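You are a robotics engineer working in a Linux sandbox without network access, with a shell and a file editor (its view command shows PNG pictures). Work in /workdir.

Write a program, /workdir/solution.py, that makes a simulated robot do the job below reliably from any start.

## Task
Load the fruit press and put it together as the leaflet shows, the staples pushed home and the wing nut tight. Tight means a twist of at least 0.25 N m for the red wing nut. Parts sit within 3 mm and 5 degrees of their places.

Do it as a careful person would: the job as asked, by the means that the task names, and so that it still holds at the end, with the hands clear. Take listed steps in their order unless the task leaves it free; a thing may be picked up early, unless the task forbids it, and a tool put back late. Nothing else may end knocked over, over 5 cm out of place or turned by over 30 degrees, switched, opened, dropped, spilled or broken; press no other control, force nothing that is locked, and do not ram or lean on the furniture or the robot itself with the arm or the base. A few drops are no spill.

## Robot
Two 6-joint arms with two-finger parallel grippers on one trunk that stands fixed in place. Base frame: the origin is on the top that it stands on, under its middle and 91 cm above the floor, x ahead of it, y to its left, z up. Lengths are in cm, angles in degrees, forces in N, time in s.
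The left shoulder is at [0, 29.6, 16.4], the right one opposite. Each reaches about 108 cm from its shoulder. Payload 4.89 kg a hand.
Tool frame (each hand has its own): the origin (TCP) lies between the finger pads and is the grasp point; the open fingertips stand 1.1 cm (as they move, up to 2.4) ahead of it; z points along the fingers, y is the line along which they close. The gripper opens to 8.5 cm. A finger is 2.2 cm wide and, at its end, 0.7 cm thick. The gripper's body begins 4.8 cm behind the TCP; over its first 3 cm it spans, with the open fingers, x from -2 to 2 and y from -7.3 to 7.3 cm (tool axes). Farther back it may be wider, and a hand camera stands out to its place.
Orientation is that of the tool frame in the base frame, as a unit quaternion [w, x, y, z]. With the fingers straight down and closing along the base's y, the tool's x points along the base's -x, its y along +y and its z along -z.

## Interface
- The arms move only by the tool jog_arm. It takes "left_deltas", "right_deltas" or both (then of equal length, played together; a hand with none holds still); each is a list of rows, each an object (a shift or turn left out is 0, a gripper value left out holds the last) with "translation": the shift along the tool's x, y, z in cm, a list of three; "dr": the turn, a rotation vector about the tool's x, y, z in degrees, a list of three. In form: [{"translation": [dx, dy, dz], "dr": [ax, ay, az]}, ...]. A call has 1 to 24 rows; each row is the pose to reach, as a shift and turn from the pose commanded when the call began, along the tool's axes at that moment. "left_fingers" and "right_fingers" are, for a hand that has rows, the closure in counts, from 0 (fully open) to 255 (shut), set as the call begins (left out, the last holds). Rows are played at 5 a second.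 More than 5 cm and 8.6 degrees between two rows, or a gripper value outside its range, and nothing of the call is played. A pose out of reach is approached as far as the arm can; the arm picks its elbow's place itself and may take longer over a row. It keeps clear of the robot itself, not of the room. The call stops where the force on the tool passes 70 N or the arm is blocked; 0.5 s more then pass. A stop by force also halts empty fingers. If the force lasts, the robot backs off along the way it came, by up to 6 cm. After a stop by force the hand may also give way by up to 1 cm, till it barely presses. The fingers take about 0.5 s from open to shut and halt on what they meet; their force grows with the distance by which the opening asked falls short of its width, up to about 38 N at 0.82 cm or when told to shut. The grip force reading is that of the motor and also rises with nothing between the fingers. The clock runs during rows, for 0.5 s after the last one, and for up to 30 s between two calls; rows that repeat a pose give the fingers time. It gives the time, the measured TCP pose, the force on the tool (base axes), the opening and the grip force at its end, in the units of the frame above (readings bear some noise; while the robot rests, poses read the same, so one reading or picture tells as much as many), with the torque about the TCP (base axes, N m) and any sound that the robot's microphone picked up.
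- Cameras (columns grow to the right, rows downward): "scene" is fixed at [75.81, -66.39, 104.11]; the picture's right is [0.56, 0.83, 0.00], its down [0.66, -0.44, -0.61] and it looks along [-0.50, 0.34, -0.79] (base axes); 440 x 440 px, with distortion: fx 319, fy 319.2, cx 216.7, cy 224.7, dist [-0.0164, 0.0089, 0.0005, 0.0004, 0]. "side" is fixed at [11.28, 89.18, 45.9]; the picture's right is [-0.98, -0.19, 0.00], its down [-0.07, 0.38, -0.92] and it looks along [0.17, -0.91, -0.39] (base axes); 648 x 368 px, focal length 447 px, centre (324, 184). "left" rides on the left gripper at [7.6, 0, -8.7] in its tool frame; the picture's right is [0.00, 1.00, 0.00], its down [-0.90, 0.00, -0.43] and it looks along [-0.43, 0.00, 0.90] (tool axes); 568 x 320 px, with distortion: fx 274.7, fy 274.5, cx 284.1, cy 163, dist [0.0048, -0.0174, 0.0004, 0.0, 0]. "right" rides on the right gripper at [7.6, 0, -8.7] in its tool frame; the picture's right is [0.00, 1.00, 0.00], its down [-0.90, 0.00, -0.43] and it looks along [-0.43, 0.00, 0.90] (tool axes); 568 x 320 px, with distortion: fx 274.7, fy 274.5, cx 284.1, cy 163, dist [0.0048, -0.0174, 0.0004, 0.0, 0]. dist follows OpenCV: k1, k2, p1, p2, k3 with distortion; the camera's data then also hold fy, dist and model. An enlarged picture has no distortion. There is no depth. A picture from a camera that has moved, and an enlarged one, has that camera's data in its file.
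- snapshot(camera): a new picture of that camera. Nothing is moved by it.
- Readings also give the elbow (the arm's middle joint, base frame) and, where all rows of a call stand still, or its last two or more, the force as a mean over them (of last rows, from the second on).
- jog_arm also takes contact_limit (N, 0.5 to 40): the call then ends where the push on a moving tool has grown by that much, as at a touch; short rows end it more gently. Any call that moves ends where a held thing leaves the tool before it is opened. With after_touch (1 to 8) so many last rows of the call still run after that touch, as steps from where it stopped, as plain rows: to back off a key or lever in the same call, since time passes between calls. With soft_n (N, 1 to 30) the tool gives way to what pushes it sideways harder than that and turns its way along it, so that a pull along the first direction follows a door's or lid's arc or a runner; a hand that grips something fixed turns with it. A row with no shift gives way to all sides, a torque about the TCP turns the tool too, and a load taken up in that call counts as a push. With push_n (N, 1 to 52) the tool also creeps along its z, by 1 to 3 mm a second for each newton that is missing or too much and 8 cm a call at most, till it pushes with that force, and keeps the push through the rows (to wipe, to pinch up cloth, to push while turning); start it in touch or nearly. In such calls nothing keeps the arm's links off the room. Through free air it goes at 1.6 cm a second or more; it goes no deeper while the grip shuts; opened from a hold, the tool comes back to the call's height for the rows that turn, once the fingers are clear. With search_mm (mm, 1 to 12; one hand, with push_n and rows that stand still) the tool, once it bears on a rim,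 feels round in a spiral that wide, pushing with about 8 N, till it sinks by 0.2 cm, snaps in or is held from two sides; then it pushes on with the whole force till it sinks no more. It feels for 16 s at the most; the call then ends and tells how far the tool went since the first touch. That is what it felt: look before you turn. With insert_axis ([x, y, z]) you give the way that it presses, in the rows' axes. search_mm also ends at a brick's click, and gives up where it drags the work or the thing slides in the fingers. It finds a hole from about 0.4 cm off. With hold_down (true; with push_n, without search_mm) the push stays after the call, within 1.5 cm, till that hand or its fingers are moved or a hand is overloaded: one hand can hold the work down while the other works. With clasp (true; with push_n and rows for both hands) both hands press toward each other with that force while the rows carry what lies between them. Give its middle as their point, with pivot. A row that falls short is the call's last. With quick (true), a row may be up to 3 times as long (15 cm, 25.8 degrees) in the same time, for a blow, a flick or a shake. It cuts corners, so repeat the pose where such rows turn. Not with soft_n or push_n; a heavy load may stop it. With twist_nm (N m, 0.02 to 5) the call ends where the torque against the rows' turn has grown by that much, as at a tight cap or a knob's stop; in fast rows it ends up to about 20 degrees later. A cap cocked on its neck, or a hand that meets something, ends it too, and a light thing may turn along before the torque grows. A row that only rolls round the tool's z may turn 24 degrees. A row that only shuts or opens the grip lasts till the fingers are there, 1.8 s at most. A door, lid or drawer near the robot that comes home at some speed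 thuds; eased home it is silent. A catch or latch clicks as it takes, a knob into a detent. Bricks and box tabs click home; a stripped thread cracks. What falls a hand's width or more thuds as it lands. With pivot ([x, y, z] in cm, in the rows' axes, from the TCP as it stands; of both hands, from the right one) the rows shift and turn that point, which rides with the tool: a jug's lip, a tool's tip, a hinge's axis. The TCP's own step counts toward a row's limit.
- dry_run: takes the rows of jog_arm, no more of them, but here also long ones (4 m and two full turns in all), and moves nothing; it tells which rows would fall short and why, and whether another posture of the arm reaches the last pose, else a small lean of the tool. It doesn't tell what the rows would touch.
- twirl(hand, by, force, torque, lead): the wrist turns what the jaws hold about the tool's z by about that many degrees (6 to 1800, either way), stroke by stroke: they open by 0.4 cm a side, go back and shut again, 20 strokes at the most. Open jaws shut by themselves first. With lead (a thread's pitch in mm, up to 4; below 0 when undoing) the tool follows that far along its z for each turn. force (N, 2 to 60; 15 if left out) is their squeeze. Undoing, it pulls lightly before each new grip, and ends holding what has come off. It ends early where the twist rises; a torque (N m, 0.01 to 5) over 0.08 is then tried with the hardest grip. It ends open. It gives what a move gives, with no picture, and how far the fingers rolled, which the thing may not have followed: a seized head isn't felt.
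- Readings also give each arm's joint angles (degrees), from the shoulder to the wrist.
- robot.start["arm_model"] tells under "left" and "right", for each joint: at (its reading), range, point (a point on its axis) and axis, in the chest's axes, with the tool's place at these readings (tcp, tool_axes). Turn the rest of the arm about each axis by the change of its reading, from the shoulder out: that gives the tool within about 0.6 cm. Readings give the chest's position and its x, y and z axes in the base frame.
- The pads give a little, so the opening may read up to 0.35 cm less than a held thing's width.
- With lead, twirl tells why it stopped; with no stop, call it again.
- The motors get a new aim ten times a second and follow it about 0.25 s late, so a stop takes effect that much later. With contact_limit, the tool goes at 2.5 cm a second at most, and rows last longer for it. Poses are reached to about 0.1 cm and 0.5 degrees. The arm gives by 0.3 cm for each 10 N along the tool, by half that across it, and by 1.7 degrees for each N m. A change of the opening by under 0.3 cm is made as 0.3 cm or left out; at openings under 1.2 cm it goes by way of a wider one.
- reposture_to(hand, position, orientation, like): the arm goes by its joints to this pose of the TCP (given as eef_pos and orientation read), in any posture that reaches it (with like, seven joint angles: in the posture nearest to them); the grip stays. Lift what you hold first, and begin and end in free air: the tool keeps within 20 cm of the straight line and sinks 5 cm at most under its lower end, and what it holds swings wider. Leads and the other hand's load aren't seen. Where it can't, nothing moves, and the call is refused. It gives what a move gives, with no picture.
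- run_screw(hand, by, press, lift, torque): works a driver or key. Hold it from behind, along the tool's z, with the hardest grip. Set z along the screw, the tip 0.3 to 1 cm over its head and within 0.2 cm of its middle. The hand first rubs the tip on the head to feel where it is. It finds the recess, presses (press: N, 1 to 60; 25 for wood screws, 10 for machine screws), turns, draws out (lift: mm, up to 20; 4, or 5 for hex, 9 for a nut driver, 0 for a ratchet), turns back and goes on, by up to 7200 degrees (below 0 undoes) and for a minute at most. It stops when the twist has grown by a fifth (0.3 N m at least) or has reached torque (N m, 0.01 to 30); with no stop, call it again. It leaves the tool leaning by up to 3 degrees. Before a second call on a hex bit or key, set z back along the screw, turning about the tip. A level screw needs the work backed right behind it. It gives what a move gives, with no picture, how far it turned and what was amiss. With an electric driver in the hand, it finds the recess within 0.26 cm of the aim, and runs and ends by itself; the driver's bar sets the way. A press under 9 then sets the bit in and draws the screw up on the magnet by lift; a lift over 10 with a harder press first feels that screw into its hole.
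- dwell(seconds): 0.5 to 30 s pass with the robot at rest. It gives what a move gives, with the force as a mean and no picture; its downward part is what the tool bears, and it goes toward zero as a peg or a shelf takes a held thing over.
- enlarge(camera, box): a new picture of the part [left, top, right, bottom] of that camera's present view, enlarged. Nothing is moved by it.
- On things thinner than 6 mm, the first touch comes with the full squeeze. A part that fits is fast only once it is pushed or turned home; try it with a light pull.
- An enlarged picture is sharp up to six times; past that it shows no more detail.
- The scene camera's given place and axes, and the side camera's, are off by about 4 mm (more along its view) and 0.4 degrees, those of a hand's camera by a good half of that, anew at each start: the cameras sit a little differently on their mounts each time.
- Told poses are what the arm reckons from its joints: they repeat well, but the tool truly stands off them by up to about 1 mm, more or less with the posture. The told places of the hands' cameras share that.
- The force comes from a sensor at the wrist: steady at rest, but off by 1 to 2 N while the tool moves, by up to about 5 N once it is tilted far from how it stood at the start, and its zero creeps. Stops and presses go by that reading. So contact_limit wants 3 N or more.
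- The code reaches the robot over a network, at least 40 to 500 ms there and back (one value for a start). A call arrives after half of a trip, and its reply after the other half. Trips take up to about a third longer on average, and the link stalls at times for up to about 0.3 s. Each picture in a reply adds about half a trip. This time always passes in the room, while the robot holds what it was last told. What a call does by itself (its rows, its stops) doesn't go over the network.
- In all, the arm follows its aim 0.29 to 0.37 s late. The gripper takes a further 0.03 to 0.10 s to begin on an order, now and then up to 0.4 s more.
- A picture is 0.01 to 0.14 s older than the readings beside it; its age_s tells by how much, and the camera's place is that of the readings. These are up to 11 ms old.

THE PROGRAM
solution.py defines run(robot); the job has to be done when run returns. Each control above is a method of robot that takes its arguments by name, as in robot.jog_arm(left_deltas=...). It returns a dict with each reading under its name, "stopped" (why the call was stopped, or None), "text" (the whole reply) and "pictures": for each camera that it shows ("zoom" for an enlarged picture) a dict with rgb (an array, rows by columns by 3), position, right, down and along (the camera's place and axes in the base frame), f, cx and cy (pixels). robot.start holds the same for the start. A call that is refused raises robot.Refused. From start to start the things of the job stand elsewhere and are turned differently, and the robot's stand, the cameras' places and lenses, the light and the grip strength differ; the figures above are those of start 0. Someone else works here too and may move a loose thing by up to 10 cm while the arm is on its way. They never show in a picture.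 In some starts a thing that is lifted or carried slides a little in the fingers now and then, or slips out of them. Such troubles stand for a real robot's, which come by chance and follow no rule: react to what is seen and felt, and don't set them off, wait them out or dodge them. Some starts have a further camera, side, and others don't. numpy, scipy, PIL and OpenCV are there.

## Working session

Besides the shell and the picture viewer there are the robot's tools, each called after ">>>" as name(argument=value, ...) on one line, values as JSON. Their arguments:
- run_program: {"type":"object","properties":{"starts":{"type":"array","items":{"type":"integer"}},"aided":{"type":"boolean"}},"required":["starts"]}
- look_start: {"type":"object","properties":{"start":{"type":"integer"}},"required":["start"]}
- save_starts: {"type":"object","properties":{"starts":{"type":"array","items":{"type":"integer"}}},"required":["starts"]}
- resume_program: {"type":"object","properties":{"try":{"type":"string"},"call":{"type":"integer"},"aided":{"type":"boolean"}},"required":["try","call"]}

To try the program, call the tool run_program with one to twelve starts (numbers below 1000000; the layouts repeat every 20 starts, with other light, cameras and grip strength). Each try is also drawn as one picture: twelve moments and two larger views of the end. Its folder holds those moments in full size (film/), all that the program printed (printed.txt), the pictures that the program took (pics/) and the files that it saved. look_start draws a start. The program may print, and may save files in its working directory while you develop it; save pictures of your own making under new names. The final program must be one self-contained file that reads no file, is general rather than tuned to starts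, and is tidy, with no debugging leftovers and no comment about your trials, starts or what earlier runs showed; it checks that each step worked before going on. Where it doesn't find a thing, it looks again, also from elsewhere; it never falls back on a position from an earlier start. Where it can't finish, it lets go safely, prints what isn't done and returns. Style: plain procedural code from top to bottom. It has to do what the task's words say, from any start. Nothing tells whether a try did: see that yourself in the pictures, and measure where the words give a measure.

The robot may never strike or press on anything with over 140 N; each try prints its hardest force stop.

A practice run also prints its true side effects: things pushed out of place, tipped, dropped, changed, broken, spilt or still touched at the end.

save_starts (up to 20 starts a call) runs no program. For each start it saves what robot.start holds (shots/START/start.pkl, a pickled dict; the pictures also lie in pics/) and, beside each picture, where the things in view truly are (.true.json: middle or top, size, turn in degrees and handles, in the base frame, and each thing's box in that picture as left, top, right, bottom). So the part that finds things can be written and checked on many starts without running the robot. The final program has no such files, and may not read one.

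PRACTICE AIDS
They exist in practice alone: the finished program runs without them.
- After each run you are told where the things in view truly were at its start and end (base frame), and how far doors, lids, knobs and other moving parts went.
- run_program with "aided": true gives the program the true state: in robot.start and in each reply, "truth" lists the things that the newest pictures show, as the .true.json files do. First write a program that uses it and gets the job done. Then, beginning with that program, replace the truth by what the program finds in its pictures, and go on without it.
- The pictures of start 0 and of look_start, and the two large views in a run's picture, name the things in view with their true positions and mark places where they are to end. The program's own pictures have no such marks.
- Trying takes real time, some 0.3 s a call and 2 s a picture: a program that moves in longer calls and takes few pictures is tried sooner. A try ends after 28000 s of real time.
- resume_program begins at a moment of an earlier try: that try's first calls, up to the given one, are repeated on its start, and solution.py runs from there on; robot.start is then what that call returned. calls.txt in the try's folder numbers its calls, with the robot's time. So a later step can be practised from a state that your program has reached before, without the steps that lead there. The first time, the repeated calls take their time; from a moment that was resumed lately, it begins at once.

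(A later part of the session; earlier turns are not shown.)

```bash
cd /workdir && wc -l src/* && cat src/10_geometry.py src/20_shapes.py src/30_robot.py
```

```text
   56 src/10_geometry.py
  166 src/20_shapes.py
  118 src/30_robot.py
  163 src/40_vision.py
  123 src/45_finding.py
  170 src/50_motion.py
  264 src/55_looking.py
  194 src/60_planning.py
  203 src/70_handling.py
  136 src/80_job.py
 1593 total
"""Loads the fruit press and puts it together in the order of its leaflet.

Lengths are in cm, angles in degrees, forces in N; poses are 4 x 4 matrices in the base frame.
The press frame has its origin under the spindle, x along the basket's seam and the spout at -y.
"""
import cv2
import numpy as np
from numpy.linalg import inv, norm
from scipy.spatial.transform import Rotation


# ---------------------------------------------------------------- poses

def frame(axes=np.eye(3), origin=(0, 0, 0)):
    pose = np.eye(4)
    pose[:3, :3], pose[:3, 3] = axes, origin
    return pose


def shift(x=0.0, y=0.0, z=0.0):
    return frame(origin=(x, y, z))


def turn(x=0.0, y=0.0, z=0.0):
    """The pose that is turned by this rotation vector."""
    return frame(cv2.Rodrigues(np.radians([x, y, z]).astype(float))[0])


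def rotation_vector(pose):
    return Rotation.from_matrix(pose[:3, :3]).as_rotvec(degrees=True)


def moved(pose, points):
    return np.asarray(points, float) @ pose[:3, :3].T + pose[:3, 3]


def unit(vectors):
    return vectors / (norm(vectors, axis=-1, keepdims=True) + 1e-9)


def yaw_of(pose):
    return np.degrees(np.arctan2(pose[1, 0] - pose[0, 1], pose[0, 0] + pose[1, 1]))


def tilt_of(pose):
    return np.degrees(np.arccos(np.clip(pose[2, 2], -1, 1)))


def wrapped(angle, period=360.0):
    return (angle + period / 2) % period - period / 2


def turned_about(pose, point, vector):
    """The pose after a turn by a rotation vector (base axes) about a point."""
    return shift(*point) @ turn(*vector) @ shift(*-np.asarray(point)) @ pose


# ---------------------------------------------------------------- shapes
# A shape holds convex solids (rows of face planes) and samples of its edges (rows of point,
# direction, the normals of both faces, 1 where the edge shows only as an outline, and its rounding).

def arc(radius, first=0.0, last=360.0, count=24, centre=(0, 0)):
    angles = np.radians(np.linspace(first, last, count, endpoint=last - first != 360))
    return np.c_[np.cos(angles), np.sin(angles)] * radius + centre


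def rectangle(x0, x1, y0, y1):
    return np.array([[x0, y0], [x1, y0], [x1, y1], [x0, y1]], float)


def segment(radius, flat, count=13):
    angle = np.degrees(np.arcsin(flat / radius))
    return arc(radius, angle, 180 - angle, count)


def side_normals(outline):
    along = unit(np.roll(outline, -1, axis=0) - outline)
    return np.c_[along[:, 1], -along[:, 0], np.zeros(len(outline))]


def solid(outline, low, high):
    normals = side_normals(outline)
    sides = np.c_[normals, -(normals[:, :2] * outline).sum(1)]
    return np.vstack([sides, [0, 0, 1, -high], [0, 0, -1, low]])


def edge(start, end, first, second, outline_only=0, spacing=0.4):
    start, end = np.array(start, float), np.array(end, float)
    count = max(1, int(round(norm(end - start) / spacing)))
    points = start + (end - start) * ((np.arange(count) + 0.5) / count)[:, None]
    return np.c_[points, np.tile(np.r_[unit(end - start), first, second, outline_only, 0], (count, 1))]


def rim(outline, height, facing=1, closed=True, spacing=0.4):
    """The edges of an outline at one height, between a level face and the sides."""
    pairs = zip(outline, np.roll(outline, -1, axis=0), side_normals(outline))
    rows = [edge([*a, height], [*b, height], (0, 0, facing), n, 0, spacing) for a, b, n in pairs]
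    return np.vstack(rows if closed else rows[:-1])


def uprights(outline, low, high, spacing=0.4):
    normals = side_normals(outline)
    corners = zip(outline, np.roll(normals, 1, axis=0), normals)
    return np.vstack([edge([*p, low], [*p, high], a, b, a @ b > 0.8, spacing) for p, a, b in corners])


def prism(outline, low, high, spacing=0.4):
    edges = [rim(outline, high, 1, True, spacing), rim(outline, low, -1, True, spacing), uprights(outline, low, high, spacing)]
    return {'solids': [solid(outline, low, high)], 'edges': np.vstack(edges)}


def rounded(shape, radius):
    shape['edges'][:, 13] = radius
    shape['edges'][:, 12] = np.maximum(shape['edges'][:, 12], radius > 0.15)
    return shape


def marks(*edges):
    return {'solids': [], 'edges': np.vstack(edges)}


def bulk(*solids):
    return {'solids': list(solids), 'edges': np.zeros((0, 14))}


def hole(radius, height, centre=(0, 0), count=16):
    edges = rim(arc(radius, count=count, centre=centre), height, spacing=0.3)
    edges[:, 9:12] = (0, 0, 1)
    return marks(edges)


def placed(pose, shape):
    edges = shape['edges'].copy()
    edges[:, :3] = moved(pose, edges[:, :3])
    for column in (3, 6, 9):
        edges[:, column:column + 3] = edges[:, column:column + 3] @ pose[:3, :3].T
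    return {'solids': [planes @ inv(pose) for planes in shape['solids']], 'edges': edges}


def depth_outside(planes, points):
    """How far the points are outside a convex solid at least; negative inside it."""
    return (points @ planes[:, :3].T + planes[:, 3]).max(-1)


def joined(*shapes):
    """One shape from several, without the edges that are buried in it."""
    solids = [planes for shape in shapes for planes in shape['solids']]
    edges = np.vstack([shape['edges'] for shape in shapes])
    for planes in solids:
        edges = edges[depth_outside(planes, edges[:, :3]) > -0.08]
    low, high = edges[:, :3].min(0), edges[:, :3].max(0)
    return {'solids': solids, 'edges': edges, 'middle': (low + high) / 2, 'reach': norm(high - low) / 2}


def slab(length, width, corner):
    """The outline of a rectangle with round corners."""
    x, y = length / 2 - corner, width / 2 - corner
    return np.vstack([arc(corner, 90 * i, 90 * i + 90, 3, centre) for i, centre in enumerate([(x, y), (-x, y), (-x, -y), (x, -y)])])


FLOOR, SPINDLE_TOP, SPINDLE_RADIUS = 4.0, 19.0, 0.8
PAN_RADIUS, PAN_RIM = 10.83, 5.52
WALL_INNER, WALL_OUTER, WALL_TOP = 6.23, 6.91, 8.5
LUG_X, LUG_Y, LUG_TOP = 8.2, 1.1, 7.47
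PIN_LENGTH = 2.2
BOARD_TOP = 1.2
ACROSS_X = frame([[0, 0, 1], [1, 0, 0], [0, 1, 0]])


def pan_shape():
    outer, inner = arc(PAN_RADIUS + 0.02, count=48), arc(PAN_RADIUS - 0.5, count=48)
    ring = [hole(radius, FLOOR + 0.38, count=48) for radius in (7.21, 7.65)]
    wall = [solid(np.vstack([arc(PAN_RADIUS, a, a + 22.5, 2), arc(PAN_RADIUS - 0.4, a, a + 22.5, 2)[::-1]]), FLOOR, PAN_RIM)
            for a in np.arange(0, 360, 22.5)]
    tabs = [marks(rim(rectangle(a, b, -0.13, 0.13), FLOOR + 0.4, spacing=0.15)) for a, b in ((6.0, 7.2), (-7.2, -6.0))]
    spout = [edge((x, -11.2, 3.6), (x, -12.8, 3.6), (0, 0, 1), (0, 0, 1), 0, 0.2) for x in (-0.55, 0.55)]
    spindle = arc(SPINDLE_RADIUS + 0.015, count=16)
    return joined(bulk(solid(arc(PAN_RADIUS, count=16), 0, FLOOR), *wall, solid(rectangle(-0.6, 0.6, -13.3, -10), 1.5, 3.6)),
                  marks(rim(outer, PAN_RIM, spacing=0.7), rim(inner, PAN_RIM, spacing=0.7), *spout), *ring, *tabs,
                  bulk(solid(spindle, FLOOR, SPINDLE_TOP - 0.15)), marks(uprights(spindle, FLOOR + 0.5, SPINDLE_TOP - 0.3, 0.5)),
                  hole(0.63, SPINDLE_TOP), marks(edge((-1, 0, 0), (1, 0, 0), (0, 0, -1), (0, 0, -1))))


def half_shape():
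    inner, outer, hoop = segment(WALL_INNER + 0.02, 0.35, 17), segment(WALL_OUTER + 0.02, 0.37, 17), segment(7.08, 0.4, 17)
    wall = np.vstack([outer, inner[::-1]])
    staves = [solid(np.array([hoop[i], hoop[i + 2], inner[i + 2], inner[i]]), 0, WALL_TOP) for i in range(0, 16, 2)]
    hoops = np.vstack([rim(hoop, height, closed=False, spacing=0.6) for height in (1.48, 3.05, 6.0, 7.55)])
    hoops[:, 6:9] = hoops[:, 9:12]
    gaps = []
    for i in range(2, 16, 2):
        inward = np.r_[-unit(inner[i]), 0]
        gaps += [edge([*inner[i], WALL_TOP], [*outer[i], WALL_TOP], (0, 0, 1), (0, 0, 1), 0, 0.3),
                 edge([*inner[i], 0.3], [*inner[i], WALL_TOP - 0.3], inward, inward, 0, 1.0)]
    lugs = []
    for x in (-LUG_X, LUG_X):
        lugs += [prism(arc(0.75, count=16, centre=(x, LUG_Y)), 5.93, LUG_TOP), hole(0.35, LUG_TOP, (x, LUG_Y), 10)]
    return joined(bulk(*staves), marks(rim(wall, WALL_TOP), rim(wall, 0, -1), uprights(wall, 0, WALL_TOP), hoops, *gaps), *lugs)


def leaflet_shape():
    profile = np.array([[-9.65, 0], [9.65, 0], [9.65, 26.5]])
    return joined(placed(ACROSS_X, prism(profile, -21, 21, 1.0)))


SHAPES = {
    'pan': pan_shape(),
    'bag': joined(rounded(prism(segment(5.74, 1.02), 0, 5.18), 0.14)),
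    'half': half_shape(),
    'staple': joined(rounded(prism(rectangle(-0.5, 0.5, -1.8, 1.8), PIN_LENGTH, 4.8, 0.2), 0.28),
                     *[prism(arc(0.3, count=12, centre=(0, y)), 0, PIN_LENGTH, 0.25) for y in (-LUG_Y, LUG_Y)]),
    'moon': joined(prism(segment(6.02, 0.91), 0, 1.17), rounded(prism(rectangle(-4.02, 4.02, 2.5, 3.84), 1.17, 2.77), 0.1)),
    'block': joined(rounded(prism(rectangle(-1.1, 1.1, -4.3, 4.3), 0, 2.4), 0.14)),
    'plate': joined(prism(arc(4.34, count=32), 0, 0.8), prism(arc(1.73), 0.8, 2.38), hole(0.87, 2.38)),
    'washer': joined(prism(arc(1.83), 0, 0.39), hole(0.89, 0.39)),
    'nut': joined(prism(arc(1.83, count=8), 0, 2.98), hole(0.83, 2.98, count=12),
                  *[rounded(prism(rectangle(x, x + 3.3, -0.7, 0.7), 1.2, 2.98), 0.4) for x in (1.5, -4.8)]),
    'board': joined(prism(slab(27, 29, 1.3), 0, BOARD_TOP, 0.8)),
    'holder': joined(prism(rectangle(-2.1, 2.1, -2.5, 2.5), -0.4, PIN_LENGTH, 0.8)),
    'leaflet': leaflet_shape(),
    'unseen': joined(prism(rectangle(14, 90, -70, 70), 0, 20, 50), prism(rectangle(56, 90, -32, 32), 20, 29, 50)),
}

# ---------------------------------------------------------------- the robot's body

SIDE = {'left': -1, 'right': 1}
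OTHER = {'left': 'right', 'right': 'left'}
SHOULDER = {}
JOINT_RANGE = np.array([[-168, -90, 12, -62, 20, -172], [168, 108, 161, 268, 160, 172]])
OPEN = 8.53
DOWN = turn(y=180)
CAMERA = frame(np.array([[0, 1, 0], [-0.9028, 0, -0.43], [-0.43, 0, 0.9028]]).T, (7.6, 0, -8.68))
GRIPPERS = {}


def joints_for(hand, tool):
    """The joint angles that give this pose with the elbow up, or None."""
    side, pointing = SIDE[hand], tool[:3, 2]
    wrist = tool[:3, 3] - 24.2 * pointing - SHOULDER[hand]
    if np.hypot(*wrist[:2]) < 15:
        return None
    heading = np.arctan2(wrist[1], wrist[0]) - np.arcsin(side * 13.4 / np.hypot(*wrist[:2]))
    ahead, leftward = np.array([np.cos(heading), np.sin(heading), 0]), np.array([-np.sin(heading), np.cos(heading), 0])
    link = unit(np.cross(pointing, leftward))
    out, up = (wrist - 10 * link) @ ahead, wrist[2] - 10 * link[2]
    cosine = (out ** 2 + up ** 2 - 42.5 ** 2 - 39.2 ** 2) / (2 * 42.5 * 39.2)
    if abs(cosine) > 1:
        return None
    elbow = np.arccos(cosine)
    lift = np.arctan2(out, up) - np.arctan2(39.2 * np.sin(elbow), 42.5 + 39.2 * cosine)
    return np.degrees([side * heading, lift, elbow, lift + elbow + np.pi / 2 - np.arctan2(link @ ahead, link[2]),
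                       np.pi / 2 - side * np.arcsin(pointing @ leftward),
                       -side * np.arctan2(-link @ tool[:3, 1], -link @ tool[:3, 0])])


def link_poses(hand, joints):
    side = SIDE[hand]
    column = shift(*SHOULDER[hand]) @ turn(z=side * joints[0])
    upper = column @ turn(y=joints[1])
    fore = upper @ shift(z=42.5) @ turn(y=joints[2])
    wrist = fore @ shift(z=39.2) @ turn(y=-joints[3])
    tool = wrist @ shift(10, 13.4 * side) @ turn(x=side * (90 - joints[4])) @ shift(z=-24.2) @ turn(z=-side * joints[5]) @ DOWN
    return column, upper, fore, wrist, tool


def arm_balls(hand, joints):
    """Balls (x, y, z, radius) that fill the arm: its base and upper arm, its forearm, and its wrist."""
    side = SIDE[hand]
    column, upper, fore, wrist, tool = link_poses(hand, joints)

    def balls(pose, radius, points):
        return np.c_[moved(pose, points), np.full(len(points), radius)]

    inner = [balls(column, 7.6, [(0, 0, -16)]), balls(column, 6.2, [(0, 0, -10), (0, 0, -6), (0, 0, -2), (0, 0, 2)]),
             balls(upper, 6.3, [(0, side * y, z) for y in (7, 11, 15) for z in (0, 42.5)]),
             balls(upper, 5.4, [(0, side * 13.8, z) for z in np.arange(4, 41, 4)])]
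    middle = [balls(fore, 6.0, [(0, side, 0)]), balls(fore, 4.2, [(0, side * 0.7, z) for z in np.arange(4, 40, 3.5)])]
    outer = [balls(wrist, 4.3, [(0, -side, 0), (0, side * 6, 0), (-1, side * 13.4, 0), (4, side * 13.4, 0)]),
             balls(tool, 4.3, [(0, 0, z) for z in (-26, -22, -18, -15)])]
    return np.vstack(inner), np.vstack(middle), np.vstack(outer)


def fingertip(gap):
    """How far the fingertips stand ahead of the TCP at this opening."""
    return np.sqrt(5.71 ** 2 - (gap / 2 - 0.5) ** 2) - 3.26


def gripper_shape(gap):
    key = round(float(gap), 1)
    if key not in GRIPPERS:
        pad, tip, angle = key / 2, fingertip(key), 0.8 * (1 - key / OPEN)
        knuckle_y, knuckle_z = 3.2 + 3.3 * np.cos(angle) + 0.37 * np.sin(angle), 3.3 * np.sin(angle) - 0.37 * np.cos(angle) - 8.4
        finger = [(pad, tip), (pad + 0.7, tip), (pad + 1.25, tip - 1.1), (pad + 1.4, tip - 3.8), (pad, tip - 3.8)]
        links = [(pad, tip - 3.9), (pad + 1.5, tip - 3.8), (pad + 3.1, tip - 4.3), (knuckle_y + 0.7, knuckle_z + 0.3),
                 (knuckle_y + 0.5, knuckle_z - 0.8), (3.2, -9.0)]
        knee = [(pad + 0.1, tip - 4.6), (pad + 1.3, tip - 5.3), (1.9, -8.0), (0.6, -7.4)]
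        pieces = [prism(rectangle(-2, 2, -2.4, 2.4), -9.8, -4.8, 0.8), prism(arc(4.0, count=12), -14.2, -9.4, 1.0),
                  prism(rectangle(-5.7, -2, -1.8, 1.8), -11.6, -7.6, 0.8)]
        for outline, width in ((finger, 1.1), (links, 1.45), (knee, 1.95)):
            for mirror in (1, -1):
                hull = cv2.convexHull(np.float32(outline) * np.float32([mirror, 1]))[:, 0].astype(float)
                pieces.append(placed(ACROSS_X, prism(hull, -width, width, 0.5)))
        GRIPPERS[key] = joined(*pieces, prism(rectangle(6.5, 10.3, -2.3, 2.3), -12.4, -7.9, 0.8))
    return GRIPPERS[key]


def distance_to(shape, pose, points, radii=0.0, limit=3.0):
    """The least distance from a shape to balls or points, counted up to a limit."""
    local, radii = moved(inv(pose), points), np.broadcast_to(radii, len(points))
    near = norm(local - shape['middle'], axis=1) < shape['reach'] + limit + radii
    if not near.any():
        return limit
    return min(limit, *[(depth_outside(planes, local[near]) - radii[near]).min() for planes in shape['solids']])


def distance_between(shape, pose, things, limit=3.0):
    """The least distance from a shape to other things, given as pairs of shape and pose."""
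    points, middle, least = moved(pose, shape['edges'][:, :3]), moved(pose, shape['middle']), limit
    for other, place in things:
        if norm(moved(place, other['middle']) - middle) < shape['reach'] + other['reach'] + least:
            least = distance_to(other, place, points, limit=least)
            least = distance_to(shape, pose, moved(place, other['edges'][:, :3]), limit=least)
    return least


def ball_distance(first, second):
    return (norm(first[:, None, :3] - second[:, :3], axis=2) - first[:, None, 3] - second[:, 3]).min()


def body_room(hand, joints, gap, other_joints):
    """How far this arm keeps from itself and from the other arm; negative where its joints don't allow it."""
    if joints is None or (joints < JOINT_RANGE[0]).any() or (joints > JOINT_RANGE[1]).any():
        return -9.0
    inner, middle, outer = arm_balls(hand, joints)
    other_hand = np.c_[moved(link_poses(OTHER[hand], other_joints)[4], [(0, 0, -5), (6, 0, -10)]), (8, 5)]
    others = np.vstack([*arm_balls(OTHER[hand], other_joints), other_hand])
    around = np.vstack([inner, middle, others])
    return min(ball_distance(outer, inner), ball_distance(np.vstack([middle, outer, inner[-10:]]), others) - 1,
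               distance_to(gripper_shape(gap), link_poses(hand, joints)[4], around[:, :3], around[:, 3]))
```

```bash
cd /workdir && cat src/40_vision.py src/45_finding.py
```

```text
# ---------------------------------------------------------------- pictures and edge fitting

MOUNT = {'left': np.eye(4), 'right': np.eye(4)}


def view_of(picture, hand, blockers=()):
    """A picture without distortion, with its camera; blockers are solids that may hide things in it."""
    rgb, f = picture['rgb'], float(picture['f'])
    centre = np.array([picture['cx'], picture['cy']]) - 0.5
    if 'dist' in picture:
        given = np.array([[f, 0, centre[0]], [0, picture.get('fy', f), centre[1]], [0, 0, 1]])
        wanted = np.array([[f, 0, centre[0]], [0, f, centre[1]], [0, 0, 1]])
        maps = cv2.initUndistortRectifyMap(given, np.array(picture['dist'], float), None, wanted, rgb.shape[1::-1], cv2.CV_32FC1)
        rgb = cv2.remap(rgb, *maps, cv2.INTER_CUBIC, borderMode=cv2.BORDER_REPLICATE)
    left, _, right = np.linalg.svd(np.c_[picture['right'], picture['down'], picture['along']])
    red, green, blue = np.moveaxis(np.log(rgb.astype(np.float32) + 20), 2, 0)
    return {'hand': hand, 'told': frame(left @ right, picture['position']), 'f': f, 'centre': centre, 'rgb': rgb,
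            'tones': np.dstack([(red + green + blue) / 3, 1.5 * (red - green), 1.2 * (green - blue)]),
            'slopes': {}, 'blockers': list(blockers)}


def camera_of(view):
    return view['told'] @ MOUNT[view['hand']]


def projected(view, points):
    local = moved(inv(camera_of(view)), points)
    depth = np.maximum(local[..., 2], 0.5)
    return local[..., :2] * (view['f'] / depth)[..., None] + view['centre'], depth


def in_picture(view, pixels, border=3):
    return ((pixels > border) & (pixels < np.array(view['rgb'].shape[1::-1]) - 1 - border)).all(-1)


def sampled(image, pixels):
    return cv2.remap(image, pixels.astype(np.float32), None, cv2.INTER_LINEAR, borderMode=cv2.BORDER_REPLICATE)


def slopes_of(view, blur):
    """The tones' slopes along columns and rows, scaled so that a sharp step reads its own height."""
    level = int(np.clip(round(2 * np.log2(max(blur, 1.0))), 0, 6))
    if level not in view['slopes']:
        sigma = 2 ** (level / 2)
        soft = cv2.GaussianBlur(view['tones'], (0, 0), sigma)
        scale = 2.5 * np.hypot(sigma, 1.0) / 8
        view['slopes'][level] = [cv2.Sobel(soft, -1, 1 - i, i, scale=scale) for i in (0, 1)]
    return view['slopes'][level]


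def hidden(points, eye, solids):
    """Which points have one of the solids between them and the eye."""
    towards = eye - points
    starts = points + 0.2 * unit(towards)
    found = np.zeros(len(points), bool)
    for planes in solids:
        offset = starts @ planes[:, :3].T + planes[:, 3] + 0.04
        speed = towards @ planes[:, :3].T
        crossing = -offset / np.where(np.abs(speed) < 1e-9, 1e-9, speed)
        enter = np.where(speed < 0, crossing, 0).max(1)
        leave = np.where(speed >= 0, crossing, 1).min(1)
        found |= np.maximum(enter, 0) < np.minimum(leave, 1)
    return found


def facing_edges(shape, eye):
    """The edges of a shape that show from an eye, given in the shape's frame."""
    edges = shape['edges']
    towards = unit(eye - edges[:, :3])
    first, second = (edges[:, 6:9] * towards).sum(1), (edges[:, 9:12] * towards).sum(1)
    shown = np.where(edges[:, 12] > 0, first * second < 0, np.maximum(first, second) > 0.05)
    shown &= np.abs((edges[:, 3:6] * towards).sum(1)) < 0.97
    if len(shape['solids']) > 1:
        shown[shown] = ~hidden(edges[shown, :3], eye, shape['solids'])
    corner, beside = edges[:, 6:9] + edges[:, 9:12], unit(np.cross(edges[:, 3:6], towards))
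    outward = np.where((first * second < 0)[:, None], beside * np.sign((beside * corner).sum(1))[:, None], unit(corner))
    inset = corner / (1 + (edges[:, 6:9] * edges[:, 9:12]).sum(1, keepdims=True))
    return np.c_[edges[:, :3] + edges[:, 13:] * (outward - inset), edges[:, 3:]][shown]


def visible_edges(shape, pose, view, blockers):
    eye = camera_of(view)[:3, 3]
    edges = facing_edges(shape, moved(inv(pose), eye))
    points = moved(pose, edges[:, :3])
    inside = in_picture(view, projected(view, points)[0])
    edges, points = edges[inside], points[inside]
    ray = moved(pose, shape['middle']) + np.linspace(0, 1, 40)[:, None] * (eye - moved(pose, shape['middle']))
    near = [planes for planes in list(blockers) + view['blockers'] if depth_outside(planes, ray).min() < shape['reach']]
    return edges[~hidden(points, eye, near)]


def edge_matches(view, pose, edges, span):
    """Looks across each edge sample for the picture's edge, up to span cm to either side.

    Gives the offsets (cm), their strengths (0 to 1), the points, and the direction in which each point has to move.
    """
    points = moved(pose, edges[:, :3])
    pixels, depth = projected(view, points)
    along = unit(projected(view, points + 0.05 * edges[:, 3:6] @ pose[:3, :3].T)[0] - pixels)
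    across = np.c_[-along[:, 1], along[:, 0]]
    scale = view['f'] / depth
    reach = np.maximum(span * scale, 2.0)
    steps = np.linspace(-1, 1, 21)
    probes = pixels[:, None] + (reach[:, None] * steps)[..., None] * across[:, None]
    by_column, by_row = (sampled(slope, probes) for slope in slopes_of(view, 0.16 * np.median(reach)))
    rise = norm(by_column * across[:, None, :1] + by_row * across[:, None, 1:], axis=2)
    drift = norm(by_column * along[:, None, :1] + by_row * along[:, None, 1:], axis=2)
    clean = np.maximum(rise - 1.2 * drift, 0)[:, 1:-1]
    strength = clean ** 2 / (clean ** 2 + 0.09 ** 2) * ((rise[:, 1:-1] >= rise[:, :-2]) & (rise[:, 1:-1] > rise[:, 2:]))
    best = (strength * (clean + 0.1) ** 0.3 * np.exp(-1.5 * steps[1:-1] ** 2)).argmax(1)
    rows = np.arange(len(best))
    before, peak, after = (rise[rows, best + i] for i in range(3))
    fine = np.clip(0.5 * (before - after) / np.minimum(before - 2 * peak + after, -1e-6), -0.5, 0.5)
    offset = (steps[best + 1] + 0.1 * fine) * reach / scale
    direction = np.c_[across, -(across * (pixels - view['centre'])).sum(1) / view['f']] @ camera_of(view)[:3, :3].T
    return offset, strength[rows, best], points, direction


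LOOSE = np.array([3, 3, 3, 30, 30, 30.0])
UPRIGHT = np.array([3, 3, 3, 0.01, 0.01, 30.0])
LEVEL = np.array([3, 3, 0.001, 0.01, 0.01, 30.0])
SPANS = (1.0, 0.7, 0.5, 0.35, 0.25, 0.18, 0.15)


def fitted(shape, pose, views, blockers=(), slack=LOOSE, spans=SPANS, axes=np.eye(3), calibrate=False):
    """Moves a shape until its edges lie on those in the views; gives the pose and how well they agree (0 to 1).

    slack is how far it may well be off, in shifts and turns along the given axes. With calibrate, the mounts
    of the hands' cameras are fitted along with it.
    """
    hands = sorted({view['hand'] for view in views}) if calibrate else []
    slack = np.concatenate([slack] + [np.full(6, 0.5)] * len(hands))
    total = np.zeros(len(slack))
    for number, span in enumerate(spans):
        if number % 3 == 0:
            shown = [(view, visible_edges(shape, pose, view, blockers)) for view in views]
        middle = moved(pose, shape['middle'])
        offsets, strengths, rows = [np.zeros(0)], [np.zeros(0)], [np.zeros((0, len(slack)))]
        for view, edges in shown:
            if len(edges) < 4:
                continue
            offset, strength, points, direction = edge_matches(view, pose, edges, span)
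            row = np.zeros((len(offset), len(slack)))
            row[:, :6] = np.c_[direction @ axes, np.radians(np.cross(points - middle, direction) @ axes)]
            if calibrate:
                camera, column = camera_of(view), 6 + 6 * hands.index(view['hand'])
                lever = np.cross(points - camera[:3, 3], direction)
                row[:, column:column + 6] = -np.c_[direction @ camera[:3, :3], np.radians(lever @ camera[:3, :3])]
            offsets.append(offset), strengths.append(strength), rows.append(row)
        offset, strength, row = np.concatenate(offsets), np.concatenate(strengths), np.vstack(rows)
        step = np.zeros(len(slack))
        for scale in (span, 0.5 * span, 0.3 * span):
            weight = strength / (1 + ((offset - row @ step) / scale) ** 2) ** 2 / span ** 2
            normal = row.T @ (row * weight[:, None]) + np.diag(slack ** -2.0)
            step = np.linalg.solve(normal, row.T @ (weight * offset) - total / slack ** 2)
        total += step
        pose = shift(*axes @ step[:3]) @ turned_about(pose, middle, axes @ step[3:6])
        for i, hand in enumerate(hands):
            MOUNT[hand] = MOUNT[hand] @ shift(*step[6 + 6 * i:9 + 6 * i]) @ turn(*step[9 + 6 * i:12 + 6 * i])
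    agreement = strength * np.exp(-((offset - row @ step) / 0.12) ** 2)
    return pose, agreement.sum() / (len(agreement) + 15)



# ---------------------------------------------------------------- finding things in wide views

CELL, LAYER, LAYERS, BINS = 0.4, 0.6, 21, 8
CORNER, CELLS, RIM = np.array([0.0, -62.0]), (190, 310), 60

# Hue with its spread, and the range of saturation.
COLOURS = {'green': (132, 30, 0.3, 3), 'pale': (61, 15, 0.33, 0.7), 'wood': (48, 14, 0.55, 1.3), 'brown': (35, 10, 0.6, 1.4),
           'red': (8, 16, 0.9, 4), 'yellow': (72, 14, 0.7, 3), 'any': (0, 9999, -1, 9)}

# How many there are, their colour, the angle after which they repeat, how far they may lean, and how they can lie.
KINDS = {
    'pan': (1, 'green', 360, 0, [turn()]),
    'leaflet': (1, 'any', 360, 0, [turn()]),
    'board': (2, 'any', 180, 0, [turn()]),
    'plate': (1, 'red', 0, 30, [turn(), turn(x=180)]),
    'nut': (1, 'red', 180, 15, [turn(), turn(x=180)]),
    'washer': (1, 'yellow', 0, 15, [turn()]),
    'staple': (2, 'red', 360, 0, [turn(), turn(y=90)]),
    'moon': (2, 'wood', 360, 30, [turn(), turn(x=163)]),
    'bag': (2, 'pale', 360, 30, [turn(), turn(x=90), turn(x=-90)]),
    'half': (2, 'wood', 360, 30, [turn(), turn(x=-90), turn(x=90)]),
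    'block': (2, 'brown', 180, 15, [turn(), turn(y=90), turn(x=90)]),
}


def likeness(tones, colour):
    hue, spread, low, high = COLOURS[colour]
    off = wrapped(np.degrees(np.arctan2(tones[..., 2], tones[..., 1])) - hue) / spread
    saturation = np.hypot(tones[..., 1], tones[..., 2])
    return np.clip(1 + np.minimum(saturation - low, high - saturation) / (0.25 * abs(low)), 0, 1) / (1 + off ** 4)


def cue_maps(view):
    """For each pixel: how near it is to an edge in each level direction and in any, and how like each colour it is."""
    by_column, by_row = slopes_of(view, 1.0)
    xx, yy, xy = (by_column ** 2).sum(2), (by_row ** 2).sum(2), (by_column * by_row).sum(2)
    rise, angle = np.hypot(xx - yy, 2 * xy) ** 0.5, np.arctan2(2 * xy, xx - yy) / 2
    pixels = np.dstack(np.meshgrid(*map(np.arange, rise.shape[::-1])))
    across = np.dstack([np.cos(angle), np.sin(angle)])
    crest = (rise >= sampled(rise, pixels + across)) & (rise >= sampled(rise, pixels - across))
    strength = crest * rise ** 3 / (rise ** 3 + 0.11 ** 3)
    normal = np.dstack([across, -(across * (pixels - view['centre'])).sum(2) / view['f']]) @ camera_of(view)[:3, :3].T
    heading = np.degrees(np.arctan2(normal[..., 1], normal[..., 0]))
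    maps = np.dstack([strength * np.clip(1.5 - np.abs(wrapped(heading - 180 * b / BINS, 180)) / 20, 0, 1) for b in range(BINS)])
    maps = cv2.GaussianBlur(cv2.dilate(maps.astype(np.float32), np.ones((3, 3))), (0, 0), 1.1)
    maps = np.maximum(maps - 0.7 * cv2.blur(maps.mean(2), (15, 15))[..., None], 0)
    tones = cv2.GaussianBlur(view['tones'], (0, 0), 0.8)
    return (np.dstack([maps, maps.max(2)] + [likeness(tones, colour) for colour in COLOURS]) * view['free'][..., None]).astype(np.float32)


def cue_volume(views):
    """By height, cue and place over the table: how well the views agree on that cue there (0 to 255)."""
    total = np.zeros((LAYERS, 4, *CELLS, 4), np.float32)
    for view in views:
        maps = [np.ascontiguousarray(part) for part in np.split(cue_maps(view), 4, axis=2)]
        lens = np.array([[view['f'], 0, view['centre'][0]], [0, view['f'], view['centre'][1]], [0, 0, 1]])
        for layer in range(LAYERS):
            warp = lens @ inv(camera_of(view))[:3] @ [[0, CELL, CORNER[0]], [CELL, 0, CORNER[1]], [0, 0, layer * LAYER], [0, 0, 1]]
            ahead = warp[2, 0] * np.arange(CELLS[1]) + warp[2, 1] * np.arange(CELLS[0])[:, None] + warp[2, 2]
            weight = cv2.merge([(np.clip((75 - ahead) / 25, 0, 1) * (ahead > 5)).astype(np.float32)] * 4)
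            for part, sums in zip(maps, total[layer]):
                sums += weight * cv2.warpPerspective(part, warp, CELLS[::-1], flags=cv2.INTER_LINEAR | cv2.WARP_INVERSE_MAP)
    total *= 255 / (total[:, 3:, :, :, 3:] + 0.5)
    cues = total.astype(np.uint8).transpose(0, 1, 4, 2, 3).reshape(LAYERS, 16, *CELLS)
    return np.pad(cues, [(0, 0), (0, 0), (RIM, RIM), (RIM, RIM)])


def upper_edges(shape, pose, count):
    """Some edges that show from above, and points on the faces just inside them."""
    edges = placed(pose, {'solids': [], 'edges': facing_edges(shape, moved(inv(pose), (0, 0, 200)))})['edges']
    edges = edges[(np.maximum(edges[:, 8], edges[:, 11]) > 0.5) & (edges[:, 2] < LAYER * LAYERS)]
    edges = edges[np.linspace(0, len(edges) - 1, min(len(edges), count)).astype(int)]
    return edges, edges[:, :3] - 0.35 * unit((edges[:, 6:9] + edges[:, 9:12]) * (1, 1, 0))


def postures(kind, rests):
    """The ways in which a kind may lie and lean, before its turn about the vertical."""
    shape, lean = SHAPES[kind], KINDS[kind][3]
    leans = [turn(*xy) for angle in range(15, lean + 1, 15) for xy in arc(angle, count=4 + angle // 5)]
    bases = {'staple': (0, BOARD_TOP, 1.6), 'washer': (0, BOARD_TOP, 2.0), 'pan': (0,), 'board': (0,), 'leaflet': (0,)}
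    for rest in rests:
        for leaning, base in [(turn(), base) for base in bases.get(kind, (0, BOARD_TOP))] + [(leaning, 0) for leaning in leans]:
            pose = leaning @ rest @ shift(*-shape['middle'])
            yield shift(z=base - moved(pose, shape['edges'][:, :3])[:, 2].min()) @ pose, 1 - tilt_of(leaning) / 400


def summed(volume, points, cues):
    """For each place over the table, the mean of the cues at these points around it."""
    total = np.zeros(CELLS, np.uint16)
    cells = np.clip((points / (CELL, CELL, LAYER)).round().astype(int) + (RIM, RIM, 0), 0, (2 * RIM, 2 * RIM, LAYERS - 1))
    for (i, j, layer), cue in zip(cells, np.broadcast_to(cues, len(cells))):
        total += volume[layer, cue, i:i + CELLS[0], j:j + CELLS[1]]
    return total.astype(np.float32) / np.float32(255 * len(cells))


def likely_poses(volume, kind, count, rests):
    """The poses at which a kind agrees best with the volume: a few for each of the best places."""
    shape, colour, poses, maps = SHAPES[kind], BINS + 1 + list(COLOURS).index(KINDS[kind][1]), [], []
    for posture, odds in postures(kind, rests):
        edges, inside = upper_edges(shape, posture, int(30 + 4 * shape['reach']))
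        best, best_yaw = np.zeros(CELLS, np.float32), np.zeros(CELLS, np.float32)
        for yaw in np.arange(0, KINDS[kind][2] or 1, 9 if shape['reach'] < 12 else 3):
            bins = ((np.degrees(np.arctan2(edges[:, 3], -edges[:, 4])) + yaw) * BINS / 180).round().astype(int) % BINS
            score = summed(volume, moved(turn(z=yaw), edges[:, :3]), np.where(np.abs(edges[:, 5]) < 0.6, bins, BINS))
            score *= 0.25 + summed(volume, moved(turn(z=yaw), inside[::3]), colour)
            np.copyto(best_yaw, yaw, where=score > best)
            np.maximum(best, score, out=best)
        poses.append((posture, best_yaw))
        maps.append(best * odds)
    maps, found = np.array(maps), []
    overall = maps.max(0)
    for _ in range(count):
        i, j = np.unravel_index(overall.argmax(), CELLS)
        first = np.maximum((i - 5, j - 5), 0)
        around, group = maps[:, first[0]:i + 6, first[1]:j + 6], []
        for number in np.argsort(-around.max((1, 2)))[:3]:
            cell = first + np.unravel_index(around[number].argmax(), around.shape[1:])
            group.append(shift(*CORNER + cell * CELL) @ turn(z=poses[number][1][tuple(cell)]) @ poses[number][0])
        found.append((overall[i, j], group))
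        overall[max(i - 7, 0):i + 8, max(j - 7, 0):j + 8] = 0
    return found
```

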